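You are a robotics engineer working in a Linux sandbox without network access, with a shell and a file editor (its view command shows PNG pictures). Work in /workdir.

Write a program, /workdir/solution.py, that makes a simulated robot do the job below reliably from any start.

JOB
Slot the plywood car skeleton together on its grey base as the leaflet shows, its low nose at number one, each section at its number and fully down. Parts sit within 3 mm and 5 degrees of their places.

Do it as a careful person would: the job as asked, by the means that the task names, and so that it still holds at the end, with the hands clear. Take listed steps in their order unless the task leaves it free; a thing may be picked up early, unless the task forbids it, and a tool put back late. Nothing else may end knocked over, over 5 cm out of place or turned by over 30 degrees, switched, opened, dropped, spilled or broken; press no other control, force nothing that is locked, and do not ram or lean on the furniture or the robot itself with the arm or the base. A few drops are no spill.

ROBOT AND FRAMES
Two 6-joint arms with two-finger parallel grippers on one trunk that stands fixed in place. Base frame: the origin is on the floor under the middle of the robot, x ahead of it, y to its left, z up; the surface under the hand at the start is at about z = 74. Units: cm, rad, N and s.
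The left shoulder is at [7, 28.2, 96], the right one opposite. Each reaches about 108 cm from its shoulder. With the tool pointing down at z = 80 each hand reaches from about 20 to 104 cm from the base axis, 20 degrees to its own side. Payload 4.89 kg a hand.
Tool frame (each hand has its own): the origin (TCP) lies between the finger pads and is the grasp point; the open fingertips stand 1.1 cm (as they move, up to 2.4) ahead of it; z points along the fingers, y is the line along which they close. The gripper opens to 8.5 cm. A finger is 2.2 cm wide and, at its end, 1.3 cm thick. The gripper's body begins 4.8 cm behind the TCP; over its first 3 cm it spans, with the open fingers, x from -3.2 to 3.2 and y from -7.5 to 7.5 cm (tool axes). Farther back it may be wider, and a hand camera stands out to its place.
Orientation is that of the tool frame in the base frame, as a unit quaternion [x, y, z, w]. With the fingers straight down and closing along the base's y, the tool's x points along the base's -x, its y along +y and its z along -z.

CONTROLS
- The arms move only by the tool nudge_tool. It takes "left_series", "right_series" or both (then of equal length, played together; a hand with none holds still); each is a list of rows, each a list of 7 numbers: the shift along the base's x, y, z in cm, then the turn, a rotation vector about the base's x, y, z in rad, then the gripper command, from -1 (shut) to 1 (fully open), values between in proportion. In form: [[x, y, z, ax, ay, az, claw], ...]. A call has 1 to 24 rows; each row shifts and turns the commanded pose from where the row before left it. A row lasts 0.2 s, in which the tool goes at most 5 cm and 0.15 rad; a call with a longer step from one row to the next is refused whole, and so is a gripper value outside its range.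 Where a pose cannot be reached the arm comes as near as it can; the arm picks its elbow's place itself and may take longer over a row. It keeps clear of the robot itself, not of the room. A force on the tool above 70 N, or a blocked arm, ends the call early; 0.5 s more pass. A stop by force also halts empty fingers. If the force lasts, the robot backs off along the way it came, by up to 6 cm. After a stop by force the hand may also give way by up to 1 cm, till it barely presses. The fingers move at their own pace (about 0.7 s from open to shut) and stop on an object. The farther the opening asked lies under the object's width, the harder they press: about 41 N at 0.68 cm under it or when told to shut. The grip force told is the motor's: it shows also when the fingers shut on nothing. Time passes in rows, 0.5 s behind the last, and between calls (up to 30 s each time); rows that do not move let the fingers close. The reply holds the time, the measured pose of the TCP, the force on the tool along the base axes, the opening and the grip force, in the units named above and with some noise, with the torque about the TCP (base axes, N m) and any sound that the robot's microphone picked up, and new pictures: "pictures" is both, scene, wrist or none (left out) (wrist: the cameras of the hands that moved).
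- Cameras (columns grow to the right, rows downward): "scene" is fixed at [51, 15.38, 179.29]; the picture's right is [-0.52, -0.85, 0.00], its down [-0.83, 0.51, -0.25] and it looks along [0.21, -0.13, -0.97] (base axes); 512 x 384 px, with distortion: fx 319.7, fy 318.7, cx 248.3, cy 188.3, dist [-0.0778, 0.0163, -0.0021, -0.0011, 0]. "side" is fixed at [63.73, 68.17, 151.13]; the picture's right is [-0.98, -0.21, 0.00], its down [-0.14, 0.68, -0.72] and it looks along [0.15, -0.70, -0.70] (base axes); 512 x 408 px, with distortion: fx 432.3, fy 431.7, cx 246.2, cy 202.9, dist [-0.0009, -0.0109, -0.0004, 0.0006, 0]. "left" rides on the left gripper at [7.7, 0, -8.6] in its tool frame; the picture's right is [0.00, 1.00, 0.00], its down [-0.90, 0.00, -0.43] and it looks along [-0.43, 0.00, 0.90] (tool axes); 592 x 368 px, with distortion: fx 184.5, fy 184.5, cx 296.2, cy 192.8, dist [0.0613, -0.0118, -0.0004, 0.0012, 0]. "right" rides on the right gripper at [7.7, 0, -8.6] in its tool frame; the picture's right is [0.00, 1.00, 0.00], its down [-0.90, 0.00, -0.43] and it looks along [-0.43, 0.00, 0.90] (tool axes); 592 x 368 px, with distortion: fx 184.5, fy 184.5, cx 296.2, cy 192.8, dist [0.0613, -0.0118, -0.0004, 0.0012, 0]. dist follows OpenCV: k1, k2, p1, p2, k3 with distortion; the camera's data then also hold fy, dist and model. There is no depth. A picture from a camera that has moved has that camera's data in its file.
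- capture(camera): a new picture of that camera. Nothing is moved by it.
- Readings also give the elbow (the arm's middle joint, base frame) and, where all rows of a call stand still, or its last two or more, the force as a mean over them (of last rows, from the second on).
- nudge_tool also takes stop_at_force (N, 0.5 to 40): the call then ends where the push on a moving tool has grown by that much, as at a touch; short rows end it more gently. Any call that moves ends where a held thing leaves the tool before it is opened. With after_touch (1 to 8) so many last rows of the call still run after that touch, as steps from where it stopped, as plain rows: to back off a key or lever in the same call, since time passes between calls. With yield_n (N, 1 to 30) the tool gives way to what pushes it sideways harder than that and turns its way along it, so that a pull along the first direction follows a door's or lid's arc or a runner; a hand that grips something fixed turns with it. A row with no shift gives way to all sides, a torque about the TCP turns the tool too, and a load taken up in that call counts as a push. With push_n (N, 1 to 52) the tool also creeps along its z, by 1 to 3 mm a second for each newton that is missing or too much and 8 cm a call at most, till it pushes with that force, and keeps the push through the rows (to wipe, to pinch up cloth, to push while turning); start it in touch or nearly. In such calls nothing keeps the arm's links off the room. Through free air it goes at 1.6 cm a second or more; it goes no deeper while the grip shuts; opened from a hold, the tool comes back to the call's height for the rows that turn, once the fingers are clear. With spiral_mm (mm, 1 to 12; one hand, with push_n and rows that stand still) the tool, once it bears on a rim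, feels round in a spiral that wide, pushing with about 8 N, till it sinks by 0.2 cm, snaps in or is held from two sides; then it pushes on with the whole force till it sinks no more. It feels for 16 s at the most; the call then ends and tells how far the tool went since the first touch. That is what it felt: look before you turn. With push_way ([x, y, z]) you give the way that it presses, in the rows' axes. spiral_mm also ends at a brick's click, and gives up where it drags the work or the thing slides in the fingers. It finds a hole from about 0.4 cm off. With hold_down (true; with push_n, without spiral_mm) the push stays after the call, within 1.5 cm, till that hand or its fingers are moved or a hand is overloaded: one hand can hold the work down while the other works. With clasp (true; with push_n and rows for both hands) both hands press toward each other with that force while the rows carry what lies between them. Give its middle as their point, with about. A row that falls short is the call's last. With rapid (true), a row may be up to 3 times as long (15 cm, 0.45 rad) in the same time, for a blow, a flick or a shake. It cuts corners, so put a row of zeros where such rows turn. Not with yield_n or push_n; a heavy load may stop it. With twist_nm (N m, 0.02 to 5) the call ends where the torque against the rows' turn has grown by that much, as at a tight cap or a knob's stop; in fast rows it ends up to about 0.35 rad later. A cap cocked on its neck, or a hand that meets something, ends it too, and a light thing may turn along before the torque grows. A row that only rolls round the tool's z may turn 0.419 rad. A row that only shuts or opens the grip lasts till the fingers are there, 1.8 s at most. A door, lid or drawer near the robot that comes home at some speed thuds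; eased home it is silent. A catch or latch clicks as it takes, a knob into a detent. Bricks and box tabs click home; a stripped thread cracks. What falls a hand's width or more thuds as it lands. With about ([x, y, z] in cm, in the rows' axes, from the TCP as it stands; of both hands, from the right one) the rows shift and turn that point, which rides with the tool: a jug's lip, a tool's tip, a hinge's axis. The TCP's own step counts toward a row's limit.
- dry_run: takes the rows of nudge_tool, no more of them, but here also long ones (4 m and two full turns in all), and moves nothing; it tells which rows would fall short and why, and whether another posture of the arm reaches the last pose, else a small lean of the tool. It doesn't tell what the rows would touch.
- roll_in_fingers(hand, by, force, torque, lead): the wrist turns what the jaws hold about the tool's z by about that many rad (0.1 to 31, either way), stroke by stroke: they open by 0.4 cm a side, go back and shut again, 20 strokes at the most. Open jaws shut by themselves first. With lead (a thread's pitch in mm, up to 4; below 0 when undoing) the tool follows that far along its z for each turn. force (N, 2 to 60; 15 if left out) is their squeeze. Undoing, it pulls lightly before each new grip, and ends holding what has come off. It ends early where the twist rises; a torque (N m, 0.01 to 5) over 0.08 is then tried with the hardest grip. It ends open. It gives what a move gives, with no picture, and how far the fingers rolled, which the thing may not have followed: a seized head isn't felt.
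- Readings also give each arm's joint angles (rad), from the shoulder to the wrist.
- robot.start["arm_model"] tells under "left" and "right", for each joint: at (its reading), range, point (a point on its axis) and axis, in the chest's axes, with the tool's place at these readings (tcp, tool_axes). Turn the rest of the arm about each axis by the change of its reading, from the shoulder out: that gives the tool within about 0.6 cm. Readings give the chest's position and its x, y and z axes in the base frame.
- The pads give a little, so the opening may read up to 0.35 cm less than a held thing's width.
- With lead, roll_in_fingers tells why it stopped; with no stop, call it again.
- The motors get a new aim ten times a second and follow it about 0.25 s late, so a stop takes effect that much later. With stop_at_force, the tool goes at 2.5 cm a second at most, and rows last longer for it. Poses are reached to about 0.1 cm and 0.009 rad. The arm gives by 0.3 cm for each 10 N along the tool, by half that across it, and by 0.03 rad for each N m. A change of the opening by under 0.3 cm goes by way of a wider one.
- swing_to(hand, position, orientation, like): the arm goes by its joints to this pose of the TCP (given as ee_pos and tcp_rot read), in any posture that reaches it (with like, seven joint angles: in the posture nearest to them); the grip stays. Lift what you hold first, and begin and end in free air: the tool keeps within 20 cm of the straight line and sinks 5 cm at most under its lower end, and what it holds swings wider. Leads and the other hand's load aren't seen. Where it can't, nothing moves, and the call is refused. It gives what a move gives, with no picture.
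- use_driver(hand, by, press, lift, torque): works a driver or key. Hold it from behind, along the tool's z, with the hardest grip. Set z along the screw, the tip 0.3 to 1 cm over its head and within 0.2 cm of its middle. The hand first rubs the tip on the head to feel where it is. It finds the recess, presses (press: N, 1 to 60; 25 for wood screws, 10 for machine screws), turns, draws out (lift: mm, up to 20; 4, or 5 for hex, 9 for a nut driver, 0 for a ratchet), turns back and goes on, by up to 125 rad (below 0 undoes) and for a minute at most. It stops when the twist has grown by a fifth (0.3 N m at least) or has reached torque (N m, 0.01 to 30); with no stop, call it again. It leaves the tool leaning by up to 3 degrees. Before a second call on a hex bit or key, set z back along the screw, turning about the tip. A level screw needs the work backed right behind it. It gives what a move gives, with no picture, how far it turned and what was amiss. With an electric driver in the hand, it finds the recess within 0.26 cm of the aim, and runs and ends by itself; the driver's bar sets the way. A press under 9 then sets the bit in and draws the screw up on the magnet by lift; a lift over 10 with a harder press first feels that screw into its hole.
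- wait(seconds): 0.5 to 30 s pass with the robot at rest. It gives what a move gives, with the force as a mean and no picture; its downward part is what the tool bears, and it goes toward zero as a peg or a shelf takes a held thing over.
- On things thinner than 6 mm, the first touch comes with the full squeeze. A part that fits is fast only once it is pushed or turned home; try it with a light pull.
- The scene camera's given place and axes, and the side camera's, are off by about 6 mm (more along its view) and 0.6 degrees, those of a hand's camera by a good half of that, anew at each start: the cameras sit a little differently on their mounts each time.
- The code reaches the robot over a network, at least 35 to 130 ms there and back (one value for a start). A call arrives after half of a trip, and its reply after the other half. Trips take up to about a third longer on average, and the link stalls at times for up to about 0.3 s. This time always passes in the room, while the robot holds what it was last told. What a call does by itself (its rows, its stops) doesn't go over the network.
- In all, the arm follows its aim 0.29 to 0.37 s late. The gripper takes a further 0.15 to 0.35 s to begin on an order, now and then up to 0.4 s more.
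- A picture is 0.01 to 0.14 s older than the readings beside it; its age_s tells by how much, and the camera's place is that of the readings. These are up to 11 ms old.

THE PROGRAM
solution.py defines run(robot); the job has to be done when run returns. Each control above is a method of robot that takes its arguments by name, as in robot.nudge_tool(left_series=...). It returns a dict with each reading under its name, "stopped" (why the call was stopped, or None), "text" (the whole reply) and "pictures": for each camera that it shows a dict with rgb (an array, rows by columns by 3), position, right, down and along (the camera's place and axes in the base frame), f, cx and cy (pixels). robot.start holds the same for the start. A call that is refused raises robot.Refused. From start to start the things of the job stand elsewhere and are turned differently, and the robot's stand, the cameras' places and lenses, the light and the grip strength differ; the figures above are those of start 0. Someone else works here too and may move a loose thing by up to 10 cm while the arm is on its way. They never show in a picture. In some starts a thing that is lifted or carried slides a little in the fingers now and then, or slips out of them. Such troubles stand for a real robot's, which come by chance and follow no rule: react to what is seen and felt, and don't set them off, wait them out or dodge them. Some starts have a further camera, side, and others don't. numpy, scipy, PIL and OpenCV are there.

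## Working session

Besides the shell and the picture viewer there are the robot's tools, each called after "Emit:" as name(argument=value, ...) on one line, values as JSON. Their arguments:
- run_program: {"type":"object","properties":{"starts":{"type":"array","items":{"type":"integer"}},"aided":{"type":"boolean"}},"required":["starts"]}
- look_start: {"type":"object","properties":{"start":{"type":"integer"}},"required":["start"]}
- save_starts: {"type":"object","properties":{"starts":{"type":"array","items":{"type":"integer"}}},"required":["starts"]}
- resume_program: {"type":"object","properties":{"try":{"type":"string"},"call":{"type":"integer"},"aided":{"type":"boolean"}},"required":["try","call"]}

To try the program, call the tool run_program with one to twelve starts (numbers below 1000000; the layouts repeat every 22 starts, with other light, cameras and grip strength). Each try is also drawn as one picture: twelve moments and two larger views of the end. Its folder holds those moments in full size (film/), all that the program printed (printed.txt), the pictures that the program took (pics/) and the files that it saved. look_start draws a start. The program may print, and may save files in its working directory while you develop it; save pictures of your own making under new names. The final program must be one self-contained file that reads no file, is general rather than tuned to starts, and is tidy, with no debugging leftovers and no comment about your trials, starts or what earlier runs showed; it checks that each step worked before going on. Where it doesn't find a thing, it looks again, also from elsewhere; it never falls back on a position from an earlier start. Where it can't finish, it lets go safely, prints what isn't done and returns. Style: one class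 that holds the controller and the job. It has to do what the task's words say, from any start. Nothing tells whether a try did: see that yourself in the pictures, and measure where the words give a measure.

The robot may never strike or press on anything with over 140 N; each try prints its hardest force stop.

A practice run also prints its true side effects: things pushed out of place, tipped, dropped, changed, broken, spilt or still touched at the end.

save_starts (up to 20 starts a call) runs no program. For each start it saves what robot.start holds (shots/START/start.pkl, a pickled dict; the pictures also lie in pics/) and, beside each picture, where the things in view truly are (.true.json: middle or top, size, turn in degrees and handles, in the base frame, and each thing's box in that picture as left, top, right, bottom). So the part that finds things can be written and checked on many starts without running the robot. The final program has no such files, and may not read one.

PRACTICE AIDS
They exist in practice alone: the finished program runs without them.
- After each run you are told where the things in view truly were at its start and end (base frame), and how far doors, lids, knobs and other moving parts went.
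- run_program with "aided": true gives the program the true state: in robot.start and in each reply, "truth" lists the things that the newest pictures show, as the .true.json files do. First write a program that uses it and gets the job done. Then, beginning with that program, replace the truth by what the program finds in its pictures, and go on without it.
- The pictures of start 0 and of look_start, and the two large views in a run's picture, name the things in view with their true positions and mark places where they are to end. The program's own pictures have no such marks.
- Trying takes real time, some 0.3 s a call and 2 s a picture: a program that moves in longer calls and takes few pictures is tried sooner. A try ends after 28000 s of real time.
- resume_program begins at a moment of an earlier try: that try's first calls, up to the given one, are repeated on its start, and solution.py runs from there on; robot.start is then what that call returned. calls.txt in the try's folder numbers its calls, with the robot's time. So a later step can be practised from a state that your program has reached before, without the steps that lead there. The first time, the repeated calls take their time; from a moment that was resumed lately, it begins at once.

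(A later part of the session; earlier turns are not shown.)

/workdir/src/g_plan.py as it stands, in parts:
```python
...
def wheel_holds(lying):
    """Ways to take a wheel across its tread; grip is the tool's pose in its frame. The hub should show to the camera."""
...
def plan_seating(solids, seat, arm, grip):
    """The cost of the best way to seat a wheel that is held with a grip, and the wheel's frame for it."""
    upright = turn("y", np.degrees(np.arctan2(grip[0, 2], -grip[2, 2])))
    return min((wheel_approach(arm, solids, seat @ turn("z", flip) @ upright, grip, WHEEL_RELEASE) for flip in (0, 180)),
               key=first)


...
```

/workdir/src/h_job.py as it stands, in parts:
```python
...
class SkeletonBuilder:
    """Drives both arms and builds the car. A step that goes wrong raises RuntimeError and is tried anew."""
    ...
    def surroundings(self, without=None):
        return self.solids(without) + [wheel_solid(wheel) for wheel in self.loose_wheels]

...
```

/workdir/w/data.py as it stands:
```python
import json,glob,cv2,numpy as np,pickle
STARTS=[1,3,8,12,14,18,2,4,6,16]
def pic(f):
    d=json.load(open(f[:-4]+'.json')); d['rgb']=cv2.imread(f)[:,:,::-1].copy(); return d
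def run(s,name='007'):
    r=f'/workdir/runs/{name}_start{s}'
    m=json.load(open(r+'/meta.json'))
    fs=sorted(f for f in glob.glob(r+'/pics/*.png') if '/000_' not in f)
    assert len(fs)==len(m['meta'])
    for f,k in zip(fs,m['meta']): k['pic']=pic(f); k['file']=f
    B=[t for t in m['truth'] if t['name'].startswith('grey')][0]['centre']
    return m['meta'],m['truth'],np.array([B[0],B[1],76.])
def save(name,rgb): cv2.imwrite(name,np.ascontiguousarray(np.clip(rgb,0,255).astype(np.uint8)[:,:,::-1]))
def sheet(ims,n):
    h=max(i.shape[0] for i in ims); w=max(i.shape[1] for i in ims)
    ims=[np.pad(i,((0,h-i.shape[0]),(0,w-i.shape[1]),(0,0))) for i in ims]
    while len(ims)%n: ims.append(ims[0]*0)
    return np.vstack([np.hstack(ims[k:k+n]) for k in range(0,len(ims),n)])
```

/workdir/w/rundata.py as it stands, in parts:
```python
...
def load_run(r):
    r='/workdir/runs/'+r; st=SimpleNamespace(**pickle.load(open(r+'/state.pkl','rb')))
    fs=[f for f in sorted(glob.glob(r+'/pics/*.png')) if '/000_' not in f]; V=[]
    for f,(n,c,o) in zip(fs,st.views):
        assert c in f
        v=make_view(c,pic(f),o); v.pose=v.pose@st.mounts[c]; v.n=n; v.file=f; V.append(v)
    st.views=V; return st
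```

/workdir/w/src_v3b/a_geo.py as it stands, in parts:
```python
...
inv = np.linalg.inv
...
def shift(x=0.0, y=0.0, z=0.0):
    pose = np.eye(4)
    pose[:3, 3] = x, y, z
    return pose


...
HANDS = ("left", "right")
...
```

```bash
cd /workdir; for s in 1 4; do echo "=== $s"; grep -n -E "^==|!!|DROP|plan_" runs/021_start$s/log.txt | cut -c1-200 | sed -n 8,40p; done
```

```text
=== 1
131:== inspect
160:== find_wheels
170:== place_wheel the far front wheel
171:   plan_wheel (3s) cost=0.4 width=5.4 gape=7.2 hand=right index=26 grip [-0.   0.   0.4] [ 0. -0. -1.]
182:   DROP wheel 15 5 21
185:!! place_wheel RuntimeError('it slipped out of the fingers')
186:== inspect
214:== find_wheels
222:== place_wheel the far front wheel
223:   plan_wheel (3s) cost=2.0 width=5.4 gape=7.2 hand=right index=19 grip [0.   1.76 0.  ] [ 0.   -0.94 -0.34]
236:== hand_over
237:   plan_handover (4s) cost=1.5 width=5.4 gape=7.2 grip [-1.08 -0.19 -0.  ] [0.98 0.17 0.  ]
238:   DROP wheel 29 4 51
242:!! hand_over RuntimeError('it slipped out of the fingers')
243:!! place_wheel RuntimeError('it slipped out of the fingers')
244:== inspect
271:== find_wheels
287:== find_wheels
294:== place_wheel the far front wheel
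295:   plan_wheel (3s) cost=0.4 width=5.4 gape=7.2 hand=right index=26 grip [-0.   0.   0.4] [ 0. -0. -1.]
307:== hand_over
308:   plan_handover None (5s)
309:!! hand_over RuntimeError('it cannot be set in as it is held')
310:!! place_wheel RuntimeError('it cannot be set in as it is held')
311:== put_back
322:== inspect
350:== find_wheels
365:== find_wheels
372:== place_wheel the far front wheel
373:   plan_wheel (2s) cost=0.4 width=5.4 gape=7.2 hand=right index=26 grip [-0.   0.   0.4] [ 0. -0. -1.]
384:== hand_over
385:   plan_handover None (4s)
386:!! hand_over RuntimeError('it cannot be set in as it is held')
=== 4
133:== inspect
162:== find_wheels
171:== place_wheel the far front wheel
172:   plan_wheel (1s) cost=0.4 width=5.4 gape=7.2 hand=left index=8 grip [-0.  -0.   0.4] [ 0.  0. -1.]
183:   DROP wheel 9 5 20
186:!! place_wheel RuntimeError('it slipped out of the fingers')
187:== inspect
214:== find_wheels
230:== find_wheels
237:== place_wheel the far front wheel
238:   plan_wheel (1s) cost=1.2 width=5.4 gape=7.2 hand=left index=4 grip [-0.    0.14  0.38] [ 0.   -0.34 -0.94]
250:   DROP wheel 19 5 26
253:!! place_wheel RuntimeError('it slipped out of the fingers')
254:== inspect
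281:== find_wheels
296:== find_wheels
303:== place_wheel the far front wheel
304:   plan_wheel (4s) cost=1.2 width=5.4 gape=7.2 hand=right index=4 grip [-0.    0.14  0.38] [ 0.   -0.34 -0.94]
316:== hand_over
317:   plan_handover None (4s)
318:!! hand_over RuntimeError('it cannot be set in as it is held')
319:!! place_wheel RuntimeError('it cannot be set in as it is held')
320:== put_back
329:== inspect
357:== find_wheels
371:== find_wheels
378:== place_wheel the far front wheel
379:   plan_wheel (2s) cost=1.2 width=5.4 gape=7.2 hand=right index=4 grip [-0.    0.14  0.38] [ 0.   -0.34 -0.94]
392:== hand_over
393:   plan_handover None (3s)
394:!! hand_over RuntimeError('it cannot be set in as it is held')
395:!! place_wheel RuntimeError('it cannot be set in as it is held')
396:== place_wheel the far front wheel
```

```bash
cd /workdir; grep -n -B8 -A1 "!! place_plate" runs/021_start14/log.txt | cut -c1-260; grep -n -B6 -A1 "!! place_plate" runs/021_start10/log.txt | cut -c1-260; cat w/rundata.py w/env.py; cat w/sub.py
```

```text
65-#38 capture right
66-   fit_standing the far side profile share [0.91] moved [-0.03  0.    0.  ] [0.   0.   0.01] misfit 0.03 at [15.09 -0.02 -1.2 ] x[-0.0, 1.0, 0.0] y[-1.0, -0.0, 0.0] z[0.0, 0.0, 1.0]
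67-#39 t73 R n6 d[ 0.06 -0.18 -2.61] r0.000 g1.1 {'stop_at_force': 5} -> [15.29 -2.36 13.62] F[0.9, 0.9, -0.4] T[0.01, 0.0, -0.04] o1.18 0.0N
68-#40 t75 R n6 d[-0.2   0.24 -2.96] r0.000 g1.1 {'stop_at_force': 5} -> [15.08 -2.09 10.74] F[1.2, -0.3, -0.2] T[0.01, -0.01, 0.04] o1.18 0.1N
69-#41 t76 R n1 d[0. 0. 0.] r0.000 g0.0  -> [15.09 -2.09 10.74] F[0.0, 0.12, 0.1] T[0.0, -0.06, -0.06] o0.39 26.8N
70-#42 t78 R n6 d[0.  0.  2.8] r0.000 g0.0 {'stop_at_force': 15} -> [15.05 -2.06 13.54] F[-0.1, 0.5, 0.4] T[-0.03, 0.02, 0.0] o0.39 26.5N
71-#43 t80 R n10 d[-11.05  -0.03  12.2 ] r0.005 g0.0  -> [14.48 -2.24 25.28] F[0.8, -0.9, -0.9] T[0.11, 0.14, -0.02] o0.0 21.6N stopped in row 7 (right hand): the held thing left the tool; the commanded pose is now the measured one
72-#44 t82 R n1 d[0 0 0] r0.000 g4.2 {'seconds': 1.5} -> [14.51 -2.1  25.54] F[0.03, 0.09, 0.08] T[0.01, -0.02, 0.01] o0.0 21.3N
73:!! place_plate RuntimeError('it slipped out of the fingers')
74-== find_plate the far side profile
--
168-#102 capture right
169-   fit_standing the near side profile share [0.88] moved [-0.02 -0.05  0.  ] [ 0.    0.   -0.07] misfit 0.05 at [20.62 -0.   -1.2 ] x[0.0, 1.0, 0.0] y[-1.0, 0.0, 0.0] z[0.0, 0.0, 1.0]
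170-#103 t194 R n7 d[-0.08  0.02 -3.14] r0.000 g1.1 {'stop_at_force': 5} -> [20.44 -3.27 13.25] F[-0.4, 0.0, -0.2] T[-0.04, -0.02, 0.0] o1.09 0.1N
171-#104 t196 R n6 d[ 0.16 -0.03 -2.91] r0.000 g1.1 {'stop_at_force': 5} -> [20.67 -3.33 10.41] F[-0.2, 0.4, 0.0] T[0.01, -0.03, 0.02] o1.09 0.1N
172-#105 t197 R n1 d[0. 0. 0.] r0.000 g0.0  -> [20.65 -3.4  10.41] F[-0.38, 0.12, 0.11] T[0.03, 0.07, 0.03] o0.39 25.8N
173-#106 t199 R n6 d[0.  0.  2.8] r0.000 g0.0 {'stop_at_force': 15} -> [20.6  -3.32 13.18] F[-0.2, -0.8, -0.6] T[-0.01, 0.03, -0.02] o0.39 26.5N
174-#107 t201 R n14 d[-22.6   -0.12  12.23] r0.007 g0.0  -> [20.47 -3.46 24.94] F[-0.4, -0.4, 0.3] T[0.04, -0.03, -0.01] o0.02 24.3N stopped in row 7 (right hand): the held thing left the tool; the commanded pose is now the measured one
175-#108 t203 R n1 d[0 0 0] r0.000 g4.2 {'seconds': 1.5} -> [20.56 -3.38 24.87] F[-0.04, 0.05, 0.08] T[-0.02, -0.02, 0.03] o0.02 24.8N
176:!! place_plate RuntimeError('it slipped out of the fingers')
177-== find_plate the near side profile
64-#37 t72 L n15 d[ 35.26 -42.78  -9.56] r1.604 g1.1  -> [14.99  2.68 16.51] F[0.6, 0.2, 0.1] T[0.02, 0.0, -0.01] o1.1 0.1N
65-#38 capture left
66-   fit_standing the far side profile share [0.88] moved [-0.07 -0.05  0.  ] [ 0.    0.   -0.09] misfit 0.09 at [15.14 -0.01 -1.2 ] x[0.0, 1.0, 0.0] y[-1.0, 0.0, 0.0] z[0.0, 0.0, 1.0]
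67-#39 t74 L n8 d[ 0.15  0.24 -3.73] r0.000 g1.1 {'stop_at_force': 5} -> [15.39  2.82 12.81] F[-0.6, -0.3, -0.4] T[0.04, 0.01, -0.01] o1.1 0.0N
68-#40 t76 L n6 d[-0.25  0.1  -2.83] r0.000 g1.1 {'stop_at_force': 5} -> [15.38  2.9  12.06] F[0.7, 0.3, 0.3] T[0.0, 0.01, 0.01] o1.1 0.1N stopped in row 4 (left hand): the force on the tool changed by as much as was asked; the commanded pose now lies on the r
69-#41 t77 L n2 d[0.  0.  2.8] r0.000 g1.1  -> [15.37  3.01 14.84] F[0.2, 1.9, -1.2] T[0.01, 0.03, 0.01] o1.1 0.0N
70:!! place_plate RuntimeError('the fingers met something on their way down')
71-== find_plate the far side profile
from env import *
import pickle
def load_run(r):
    r='/workdir/runs/'+r; st=SimpleNamespace(**pickle.load(open(r+'/state.pkl','rb')))
    fs=[f for f in sorted(glob.glob(r+'/pics/*.png')) if '/000_' not in f]; V=[]
    for f,(n,c,o) in zip(fs,st.views):
        assert c in f
        v=make_view(c,pic(f),o); v.pose=v.pose@st.mounts[c]; v.n=n; v.file=f; V.append(v)
    st.views=V; return st
import sys,glob,time; sys.path.insert(0,'/workdir/w')
from data import *
for _f in sorted(glob.glob('/workdir/src/[a-y]_*.py')): exec(compile(open(_f).read(),_f,'exec'))
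np.set_printoptions(precision=3,suppress=True,linewidth=170)
def mv(k):
    c=k['cam']; return make_view(c,k['pic'],k['hands'][c][1] if c in HANDS else None)
from data import run
def sub(path, old, new, count=1):
    path='/workdir/src/'+path; s=open(path).read(); assert old in s, (path, old[:70]); open(path,'w').write(s.replace(old,new,count))
```

```bash
cd /workdir; for s in 1 4 9 12 11 2 14 16; do echo "=== $s"; grep -E "fit_wheel.*share (0\.[789]|1)|^== find_wheels" runs/021_start$s/log.txt | tail -9 | sed -E 's/moved \[[^]]*\] \[[^]]*\]//; s/x\[[^]]*\]//; s/z\[[^]]*\]//' | cut -c1-200; done
```

```text
=== 1
== find_wheels
   fit_wheel  share 1.0   at [ 17.61 -36.73   0.73]  y[-0.46, 0.89, 0.0] 
   fit_wheel  share 1.0   at [ 22.98 -28.86   1.51]  y[-0.96, 0.27, 0.01] 
   fit_wheel  share 0.94   at [  2.44 -35.91   0.74]  y[-0.92, 0.4, 0.01] 
   fit_wheel  share 1.0   at [ 17.61 -36.73   0.73]  y[-0.46, 0.89, 0.0] 
   fit_wheel  share 1.0   at [ 22.98 -28.86   1.51]  y[-0.96, 0.27, 0.01] 
   fit_wheel  share 0.95   at [  2.44 -35.91   0.74]  y[-0.92, 0.4, 0.01] 
   fit_wheel  share 0.98   at [  2.45 -35.92   0.74]  y[-0.92, 0.4, 0.01] 
   fit_wheel  share 1.0   at [  2.47 -35.93   0.73]  y[-0.92, 0.4, 0.01] 
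=== 4
== find_wheels
   fit_wheel  share 1.0   at [ 23.03 -29.45   1.55]  y[-0.66, 0.75, 0.01] 
   fit_wheel  share 0.99   at [10.26  3.74  0.38]  y[0.31, 0.0, 0.95] 
   fit_wheel  share 0.98   at [ 16.64 -27.76   1.53]  y[-0.71, -0.71, -0.0] 
   fit_wheel  share 1.0   at [ 23.03 -29.45   1.55]  y[-0.66, 0.75, 0.01] 
   fit_wheel  share 0.98   at [ 16.64 -27.76   1.53]  y[-0.71, -0.71, -0.0] 
   fit_wheel  share 0.99   at [10.26  3.74  0.37]  y[0.3, 0.0, 0.95] 
   fit_wheel  share 0.86   at [ 23.   -29.38   1.55]  y[-0.65, 0.76, 0.01] 
   fit_wheel  share 0.86   at [ 23.03 -29.41   1.56]  y[-0.65, 0.76, 0.01] 
=== 9
   fit_wheel  share 0.99   at [ 25.48 -17.85   0.76]  y[-0.98, -0.2, 0.0] 
== find_wheels
   fit_wheel  share 0.99   at [ 25.47 -17.89   0.74]  y[-0.98, -0.2, 0.0] 
   fit_wheel  share 0.83   at [  6.27 -23.51   1.49]  y[0.02, 1.0, 0.01] 
   fit_wheel  share 0.99   at [ 25.47 -17.88   0.74]  y[-0.98, -0.2, 0.0] 
== find_wheels
   fit_wheel  share 0.99   at [ 25.48 -17.89   0.74]  y[-0.98, -0.2, 0.0] 
   fit_wheel  share 0.83   at [  6.28 -23.51   1.49]  y[0.02, 1.0, 0.01] 
   fit_wheel  share 0.99   at [ 25.48 -17.89   0.74]  y[-0.98, -0.2, 0.0] 
=== 12
== find_wheels
   fit_wheel  share 1.0   at [ 20.08 -36.12   0.74]  y[-0.03, 1.0, 0.0] 
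   fit_wheel  share 0.91   at [ 10.29 -15.27   1.51]  y[-0.98, -0.22, -0.0] 
   fit_wheel  share 1.0   at [ 20.08 -36.12   0.74]  y[-0.03, 1.0, 0.0] 
   fit_wheel  share 0.91   at [ 10.3  -15.27   1.51]  y[-0.98, -0.22, -0.0] 
   fit_wheel  share 0.92   at [ 20.05 -36.12   0.74]  y[-0.02, 1.0, 0.01] 
   fit_wheel  share 1.0   at [ 20.07 -36.16   0.74]  y[-0.03, 1.0, 0.0] 
   fit_wheel  share 0.92   at [ 7.02 10.34 16.36]  y[1.0, 0.0, -0.01] 
   fit_wheel  share 0.97   at [ 7.01 10.28 16.39]  y[1.0, -0.0, -0.0] 
=== 11
   fit_wheel  share 1.0   at [ 19.59 -17.65  -0.46]  y[-0.01, -0.0, 1.0] 
== find_wheels
   fit_wheel  share 0.71   at [ 7.37 10.49  2.75]  y[-1.0, -0.0, 0.0] 
   fit_wheel  share 1.0   at [ 19.58 -17.63  -0.45]  y[-0.01, -0.01, 1.0] 
   fit_wheel  share 0.95   at [27.05 -8.62 -1.27]  y[-0.01, 0.0, 1.0] 
   fit_wheel  share 0.82   at [-0.51  3.22  2.74]  y[-0.97, -0.26, -0.01] 
   fit_wheel  share 0.82   at [-0.51  3.22  2.74]  y[-0.97, -0.26, -0.01] 
   fit_wheel  share 0.95   at [27.05 -8.62 -1.27]  y[-0.01, 0.0, 1.0] 
   fit_wheel  share 1.0   at [ 19.58 -17.63  -0.45]  y[-0.01, -0.01, 1.0] 
=== 2
   fit_wheel  share 0.8   at [ 7.34 10.46  2.86]  y[-1.0, -0.01, 0.0] 
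   fit_wheel  share 0.79   at [  7.33 -10.54   2.73]  y[-1.0, -0.0, 0.0] 
   fit_wheel  share 0.86   at [-5.45 10.42  2.72]  y[-1.0, -0.0, 0.0] 
   fit_wheel  share 0.85   at [-5.45 10.42  2.72]  y[-1.0, -0.0, 0.01] 
== find_wheels
   fit_wheel  share 0.81   at [ 7.32 10.43  2.8 ]  y[-1.0, -0.02, 0.0] 
   fit_wheel  share 0.81   at [  7.33 -10.54   2.73]  y[-1.0, -0.0, 0.01] 
   fit_wheel  share 0.86   at [-5.44 10.42  2.71]  y[-1.0, 0.0, 0.0] 
   fit_wheel  share 0.86   at [-5.44 10.42  2.71]  y[-1.0, 0.0, 0.0] 
=== 14
== find_wheels
   fit_wheel  share 0.91   at [ 7.39 10.57  2.76]  y[-1.0, 0.0, -0.01] 
   fit_wheel  share 0.83   at [  7.38 -10.46   2.75]  y[-1.0, 0.0, -0.01] 
== find_wheels
   fit_wheel  share 0.8   at [ 7.37 10.53  2.71]  y[-1.0, -0.0, -0.0] 
   fit_wheel  share 0.77   at [  7.37 -10.49   2.74]  y[-1.0, 0.0, -0.0] 
== find_wheels
   fit_wheel  share 0.91   at [ 7.38 10.54  2.73]  y[-1.0, -0.0, 0.0] 
   fit_wheel  share 0.78   at [  7.37 -10.49   2.74]  y[-1.0, 0.0, -0.0] 
=== 16
   fit_wheel  share 0.8   at [ 7.26 10.59  2.79]  y[-1.0, -0.01, -0.0] 
   fit_wheel  share 0.79   at [  7.37 -10.56   2.72]  y[-1.0, -0.0, -0.01] 
   fit_wheel  share 0.85   at [-5.5  10.55  2.78]  y[-1.0, -0.0, 0.0] 
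   fit_wheel  share 0.85   at [-5.5  10.55  2.78]  y[-1.0, 0.0, 0.01] 
== find_wheels
   fit_wheel  share 0.9   at [ 7.26 10.59  2.79]  y[-1.0, -0.0, 0.0] 
   fit_wheel  share 0.81   at [  7.37 -10.56   2.73]  y[-1.0, -0.0, -0.01] 
   fit_wheel  share 0.79   at [-5.45 10.58  2.72]  y[-1.0, -0.01, 0.01] 
   fit_wheel  share 0.82   at [-5.45 10.58  2.72]  y[-1.0, -0.01, 0.02] 
```

```bash
cd /workdir; sed -n 244,310p runs/021_start1/log.txt | grep -v "capture\|^#.* [LR] n" | cut -c1-220; cd w; cat > t_w1.py <<'E'
from rundata import *
st=load_run('021_start1')
print([inv(st.kit)[:3]@w[:,3] for w in st.loose])
for w in st.loose: print((inv(st.kit)@w)[:3,1])
E
python3 t_w1.py
```

```text
== inspect
   fit_base  share 1.0 moved [-0.02 -0.01  0.  ] [0.   0.   0.04]  at 
   fit_plate the far side profile share [0.65 0.77 0.7  0.71 0.   0.57 0.67 0.62 0.84] moved [-0.01  0.09 -0.01] [0.05 0.27 0.01] misfit 0.09 at [ 3.91 -0.01 -0.01] x[-0.0, 1.0, -0.0] y[-1.0, -0.0, 0.0] z[0.0, 0.0, 1.0]
   fit_plate the far side profile share [0.64 0.77 0.69 0.71 0.   0.58 0.67 0.62 0.84] moved [-0.01  0.09 -0.91] [0.06 0.26 0.01] misfit 0.91 at [ 3.91 -0.01 -0.01] x[-0.0, 1.0, -0.0] y[-1.0, -0.0, 0.0] z[0.0, 0.0, 1.0]
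   fit_plate the far side profile share [0.64 0.77 0.69 0.71 0.   0.57 0.67 0.62 0.84] moved [-0.01  0.09 -1.81] [0.06 0.26 0.01] misfit 1.81 at [ 3.91 -0.01 -0.01] x[-0.0, 1.0, -0.0] y[-1.0, -0.0, 0.0] z[0.0, 0.0, 1.0]
   fit_plate the near side profile share [0.7  0.44 0.19 0.63 0.   0.57 0.71 0.73 0.29] moved [-0.04  0.14  0.04] [0.05 0.2  0.06] misfit 0.15 at [-2.14 -0.04  0.04] x[-0.0, 1.0, -0.0] y[-1.0, -0.0, 0.0] z[0.0, 0.0, 1.0]
   fit_plate the near side profile share [0.7  0.43 0.2  0.63 0.   0.57 0.71 0.73 0.29] moved [-0.04  0.14 -0.86] [0.04 0.19 0.06] misfit 0.87 at [-2.14 -0.04  0.04] x[-0.0, 1.0, -0.0] y[-1.0, -0.0, 0.0] z[0.0, 0.0, 1.0]
   fit_plate the near side profile share [0.24 0.14 0.11 0.33 0.   0.38 0.22 0.38 0.12] moved [-0.26 -0.08 -0.07] [-1.02  2.49 -0.67] misfit 0.42 at [-1.92 -0.26  1.73] x[0.01, 1.0, -0.04] y[-1.0, 0.01, -0.02] z[-0.02, 0
== find_wheels
   fit_wheel  share 1.0 moved [-0.03 -0.02 -0.03] [ 0.22 -0.   -0.06]  at [ 17.63 -36.69   0.73] x[0.89, 0.46, 0.0] y[-0.46, 0.89, 0.01] z[0.0, -0.0, 1.0]
   fit_wheel  share 1.0 moved [-0.03 -0.   -0.  ] [ 0.   -0.   -0.22]  at [ 22.99 -28.83   1.53] x[0.26, 0.96, -0.0] y[-0.96, 0.26, 0.01] z[0.01, -0.0, 1.0]
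   fit_wheel  share 0.96 moved [-0.02 -0.   -0.02] [-0.03  0.   -0.01]  at [  2.53 -36.16   0.73] x[0.41, 0.91, 0.0] y[-0.91, 0.41, 0.01] z[0.01, -0.0, 1.0]
   fit_wheel  share 1.0 moved [ 0.01 -0.23  0.03] [ 0.29 -0.   -2.54]  at [ 17.63 -36.69   0.73] x[0.89, 0.46, -0.0] y[-0.46, 0.89, 0.01] z[0.0, -0.0, 1.0]
   fit_wheel  share 1.0 moved [ 0.29 -0.43  0.03] [ 0.45 -0.   -0.34]  at [ 22.99 -28.83   1.53] x[0.26, 0.96, -0.0] y[-0.96, 0.26, 0.01] z[0.01, -0.0, 1.0]
   fit_wheel  share 0.96 moved [0.2  0.54 0.03] [ 0.38 -0.   -9.  ]  at [  2.53 -36.16   0.73] x[0.41, 0.91, -0.0] y[-0.91, 0.41, 0.01] z[0.01, -0.0, 1.0]
== find_wheels
   fit_wheel  share 1.0 moved [ 0.01 -0.   -0.01] [-0.08 -0.    0.  ]  at [ 17.63 -36.69   0.72] x[0.89, 0.46, 0.0] y[-0.46, 0.89, 0.0] z[0.0, -0.0, 1.0]
   fit_wheel  share 1.0 moved [ 0.01 -0.01 -0.01] [-0.   -0.   -0.07]  at [ 23.   -28.83   1.52] x[0.27, 0.96, -0.0] y[-0.96, 0.27, 0.01] z[0.01, -0.0, 1.0]
   fit_wheel  share 0.95 moved [ 0. -0. -0.] [ 0.  0. -0.]  at [  2.53 -36.16   0.73] x[0.41, 0.91, 0.0] y[-0.91, 0.41, 0.01] z[0.01, -0.0, 1.0]
   fit_wheel  share 1.0 moved [ 0.02 -0.23  0.02] [ 0.21 -0.   -2.53]  at [ 17.63 -36.69   0.72] x[0.89, 0.46, -0.0] y[-0.46, 0.89, 0.0] z[0.0, -0.0, 1.0]
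   fit_wheel  share 1.0 moved [ 0.29 -0.44  0.02] [ 0.45  0.   -0.44]  at [ 23.   -28.83   1.52] x[0.27, 0.96, -0.0] y[-0.96, 0.27, 0.01] z[0.01, -0.0, 1.0]
   fit_wheel  share 0.96 moved [0.2  0.54 0.03] [ 0.38 -0.   -9.  ]  at [  2.53 -36.16   0.73] x[0.41, 0.91, -0.0] y[-0.91, 0.41, 0.01] z[0.01, -0.0, 1.0]
== place_wheel the far front wheel
   plan_wheel (3s) cost=0.4 width=5.4 gape=7.2 hand=right index=26 grip [-0.   0.   0.4] [ 0. -0. -1.]
   fit_wheel  share 0.91 moved [ 0.01 -0.02 -0.  ] [ 0.04  0.   -0.15]  at [  2.55 -36.16   0.73] x[0.41, 0.91, -0.0] y[-0.91, 0.41, 0.01] z[0.01, -0.0, 1.0]
   fit_wheel  share 1.0 moved [-0.   -0.02 -0.01] [-0.16 -0.    0.01]  at [  2.57 -36.17   0.72] x[0.41, 0.91, -0.0] y[-0.91, 0.41, 0.0] z[0.0, -0.0, 1.0]
== hand_over
   plan_handover None (5s)
!! hand_over RuntimeError('it cannot be set in as it is held')
!! place_wheel RuntimeError('it cannot be set in as it is held')
[array([ 17.606, -36.729,   0.729]), array([ 22.981, -28.859,   1.508])]
[-0.46   0.888  0.002]
[-0.964  0.265  0.01 ]
```

View /workdir/runs/021_start1/film.png

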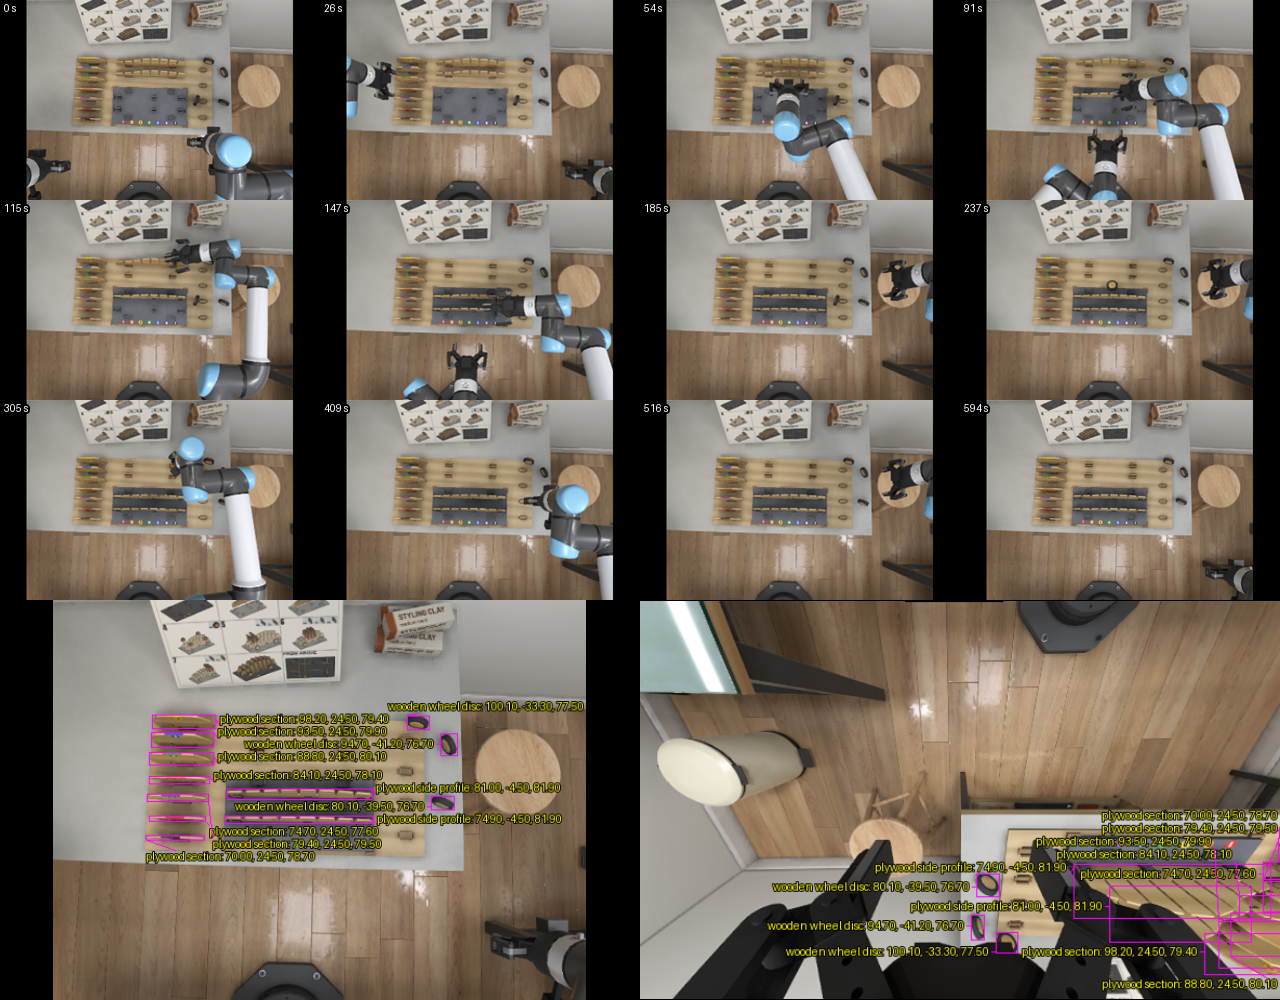

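```bash
cd /workdir/w; cat > t_w1.py <<'E'
from rundata import *
st=load_run('021_start1')
b=SkeletonBuilder.__new__(SkeletonBuilder)
b.kit=st.kit;b.arms=st.arms;b.profiles=st.plates[:2];b.sections=st.plates[2:];b.pockets=st.pockets;b.loose_wheels=st.loose
print(st.kit[:3,3],[ (p.name,p.resting,p.placed) for p in st.plates])
seat=st.kit@st.pockets[0].seat
H=list(wheel_holds(False))
for hand in HANDS:
  for i in (8,26,6,24,10,28):
    g=H[i].grip
    print(hand,i,[round(plan_seating(b.surroundings(),seat,st.arms[hand],g@shift(dx,0,dz))[0],2) for dx,dz in ((0,0),(.1,0),(-.1,0),(0,.1),(0,-.1),(.2,0),(-.2,0))])
E
python3 t_w1.py; sed -n 294,308p ../runs/021_start1/log.txt | cut -c1-220
```

```text
[77.096 -4.49  76.045] [('the far side profile', np.True_, np.True_), ('the near side profile', np.True_, np.True_), ('section 1', True, False), ('section 2', True, False), ('section 3', True, False), ('section 4', True, False), ('section 5', True, False), ('section 6', True, False), ('section 7', True, False)]
left 8 [np.float64(0.12), np.float64(0.12), np.float64(0.12), np.float64(0.12), np.float64(0.12), np.float64(0.49), np.float64(0.12)]
left 26 [np.float64(0.12), np.float64(0.12), np.float64(0.12), np.float64(0.12), np.float64(0.12), np.float64(0.49), np.float64(0.12)]
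left 6 [np.float64(2.38), np.float64(2.24), np.float64(2.51), np.float64(2.33), np.float64(2.42), np.float64(2.11), np.float64(2.64)]
left 24 [np.float64(2.38), np.float64(2.51), np.float64(2.24), np.float64(2.33), np.float64(2.42), np.float64(2.64), np.float64(2.11)]
left 10 [np.float64(2.38), np.float64(2.51), np.float64(2.24), np.float64(2.33), np.float64(2.42), np.float64(2.64), np.float64(2.11)]
left 28 [np.float64(2.38), np.float64(2.24), np.float64(2.51), np.float64(2.33), np.float64(2.42), np.float64(2.11), np.float64(2.64)]
right 8 [inf, np.float64(4.45), np.float64(4.45), inf, inf, np.float64(4.69), np.float64(4.69)]
right 26 [inf, np.float64(4.45), np.float64(4.45), inf, inf, np.float64(4.69), np.float64(4.69)]
right 6 [inf, inf, inf, inf, inf, inf, inf]
right 24 [inf, inf, inf, inf, inf, inf, inf]
right 10 [inf, inf, inf, inf, inf, inf, inf]
right 28 [inf, inf, inf, inf, inf, inf, inf]
== place_wheel the far front wheel
   plan_wheel (3s) cost=0.4 width=5.4 gape=7.2 hand=right index=26 grip [-0.   0.   0.4] [ 0. -0. -1.]
#177 t359 R n8 d[-15.74 -25.37  -5.41] r0.461 g7.2  -> [  2.49 -36.17  15.5 ] F[0.2, -0.5, 1.0] T[0.05, 0.0, -0.05] o7.24 0.2N
#178 capture right
   fit_wheel  share 0.91 moved [ 0.01 -0.02 -0.  ] [ 0.04  0.   -0.15]  at [  2.55 -36.16   0.73] x[0.41, 0.91, -0.0] y[-0.91, 0.41, 0.01] z[0.01, -0.0, 1.0]
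#179 t364 R n19 d[ 0.06  0.01 -9.37] r0.000 g7.2 {'stop_at_force': 5} -> [  2.22 -35.98   6.26] F[0.1, 0.9, -0.4] T[-0.03, -0.02, -0.02] o7.24 0.1N
#180 capture right
   fit_wheel  share 1.0 moved [-0.   -0.02 -0.01] [-0.16 -0.    0.01]  at [  2.57 -36.17   0.72] x[0.41, 0.91, -0.0] y[-0.91, 0.41, 0.0] z[0.0, -0.0, 1.0]
#181 t365 R n1 d[ 0.35 -0.19 -0.14] r0.000 g7.2  -> [  2.66 -36.19   6.21] F[0.7, -0.7, -0.3] T[-0.01, 0.01, -0.02] o7.24 0.1N
#182 t367 R n5 d[-0.09  0.01 -2.29] r0.000 g7.2 {'stop_at_force': 5} -> [  2.52 -36.16   3.85] F[-1.0, -0.7, 0.2] T[-0.02, 0.02, 0.0] o7.24 0.1N
#183 t368 R n6 d[ 0.05 -0.02 -2.73] r0.000 g7.2 {'stop_at_force': 5} -> [  2.55 -36.26   1.  ] F[-0.5, -0.3, -0.3] T[-0.03, 0.01, 0.0] o7.24 0.0N
#184 t370 R n1 d[0. 0. 0.] r0.000 g0.0  -> [  2.55 -36.26   1.02] F[-0.04, 0.19, 0.14] T[-0.01, 0.02, 0.0] o5.41 33.5N
#185 t372 R n6 d[0.  0.  2.8] r0.000 g0.0 {'stop_at_force': 15} -> [  2.71 -36.15   3.9 ] F[-0.9, -0.3, 0.0] T[-0.01, -0.02, -0.02] o5.41 33.7N
== hand_over
   plan_handover None (5s)
```

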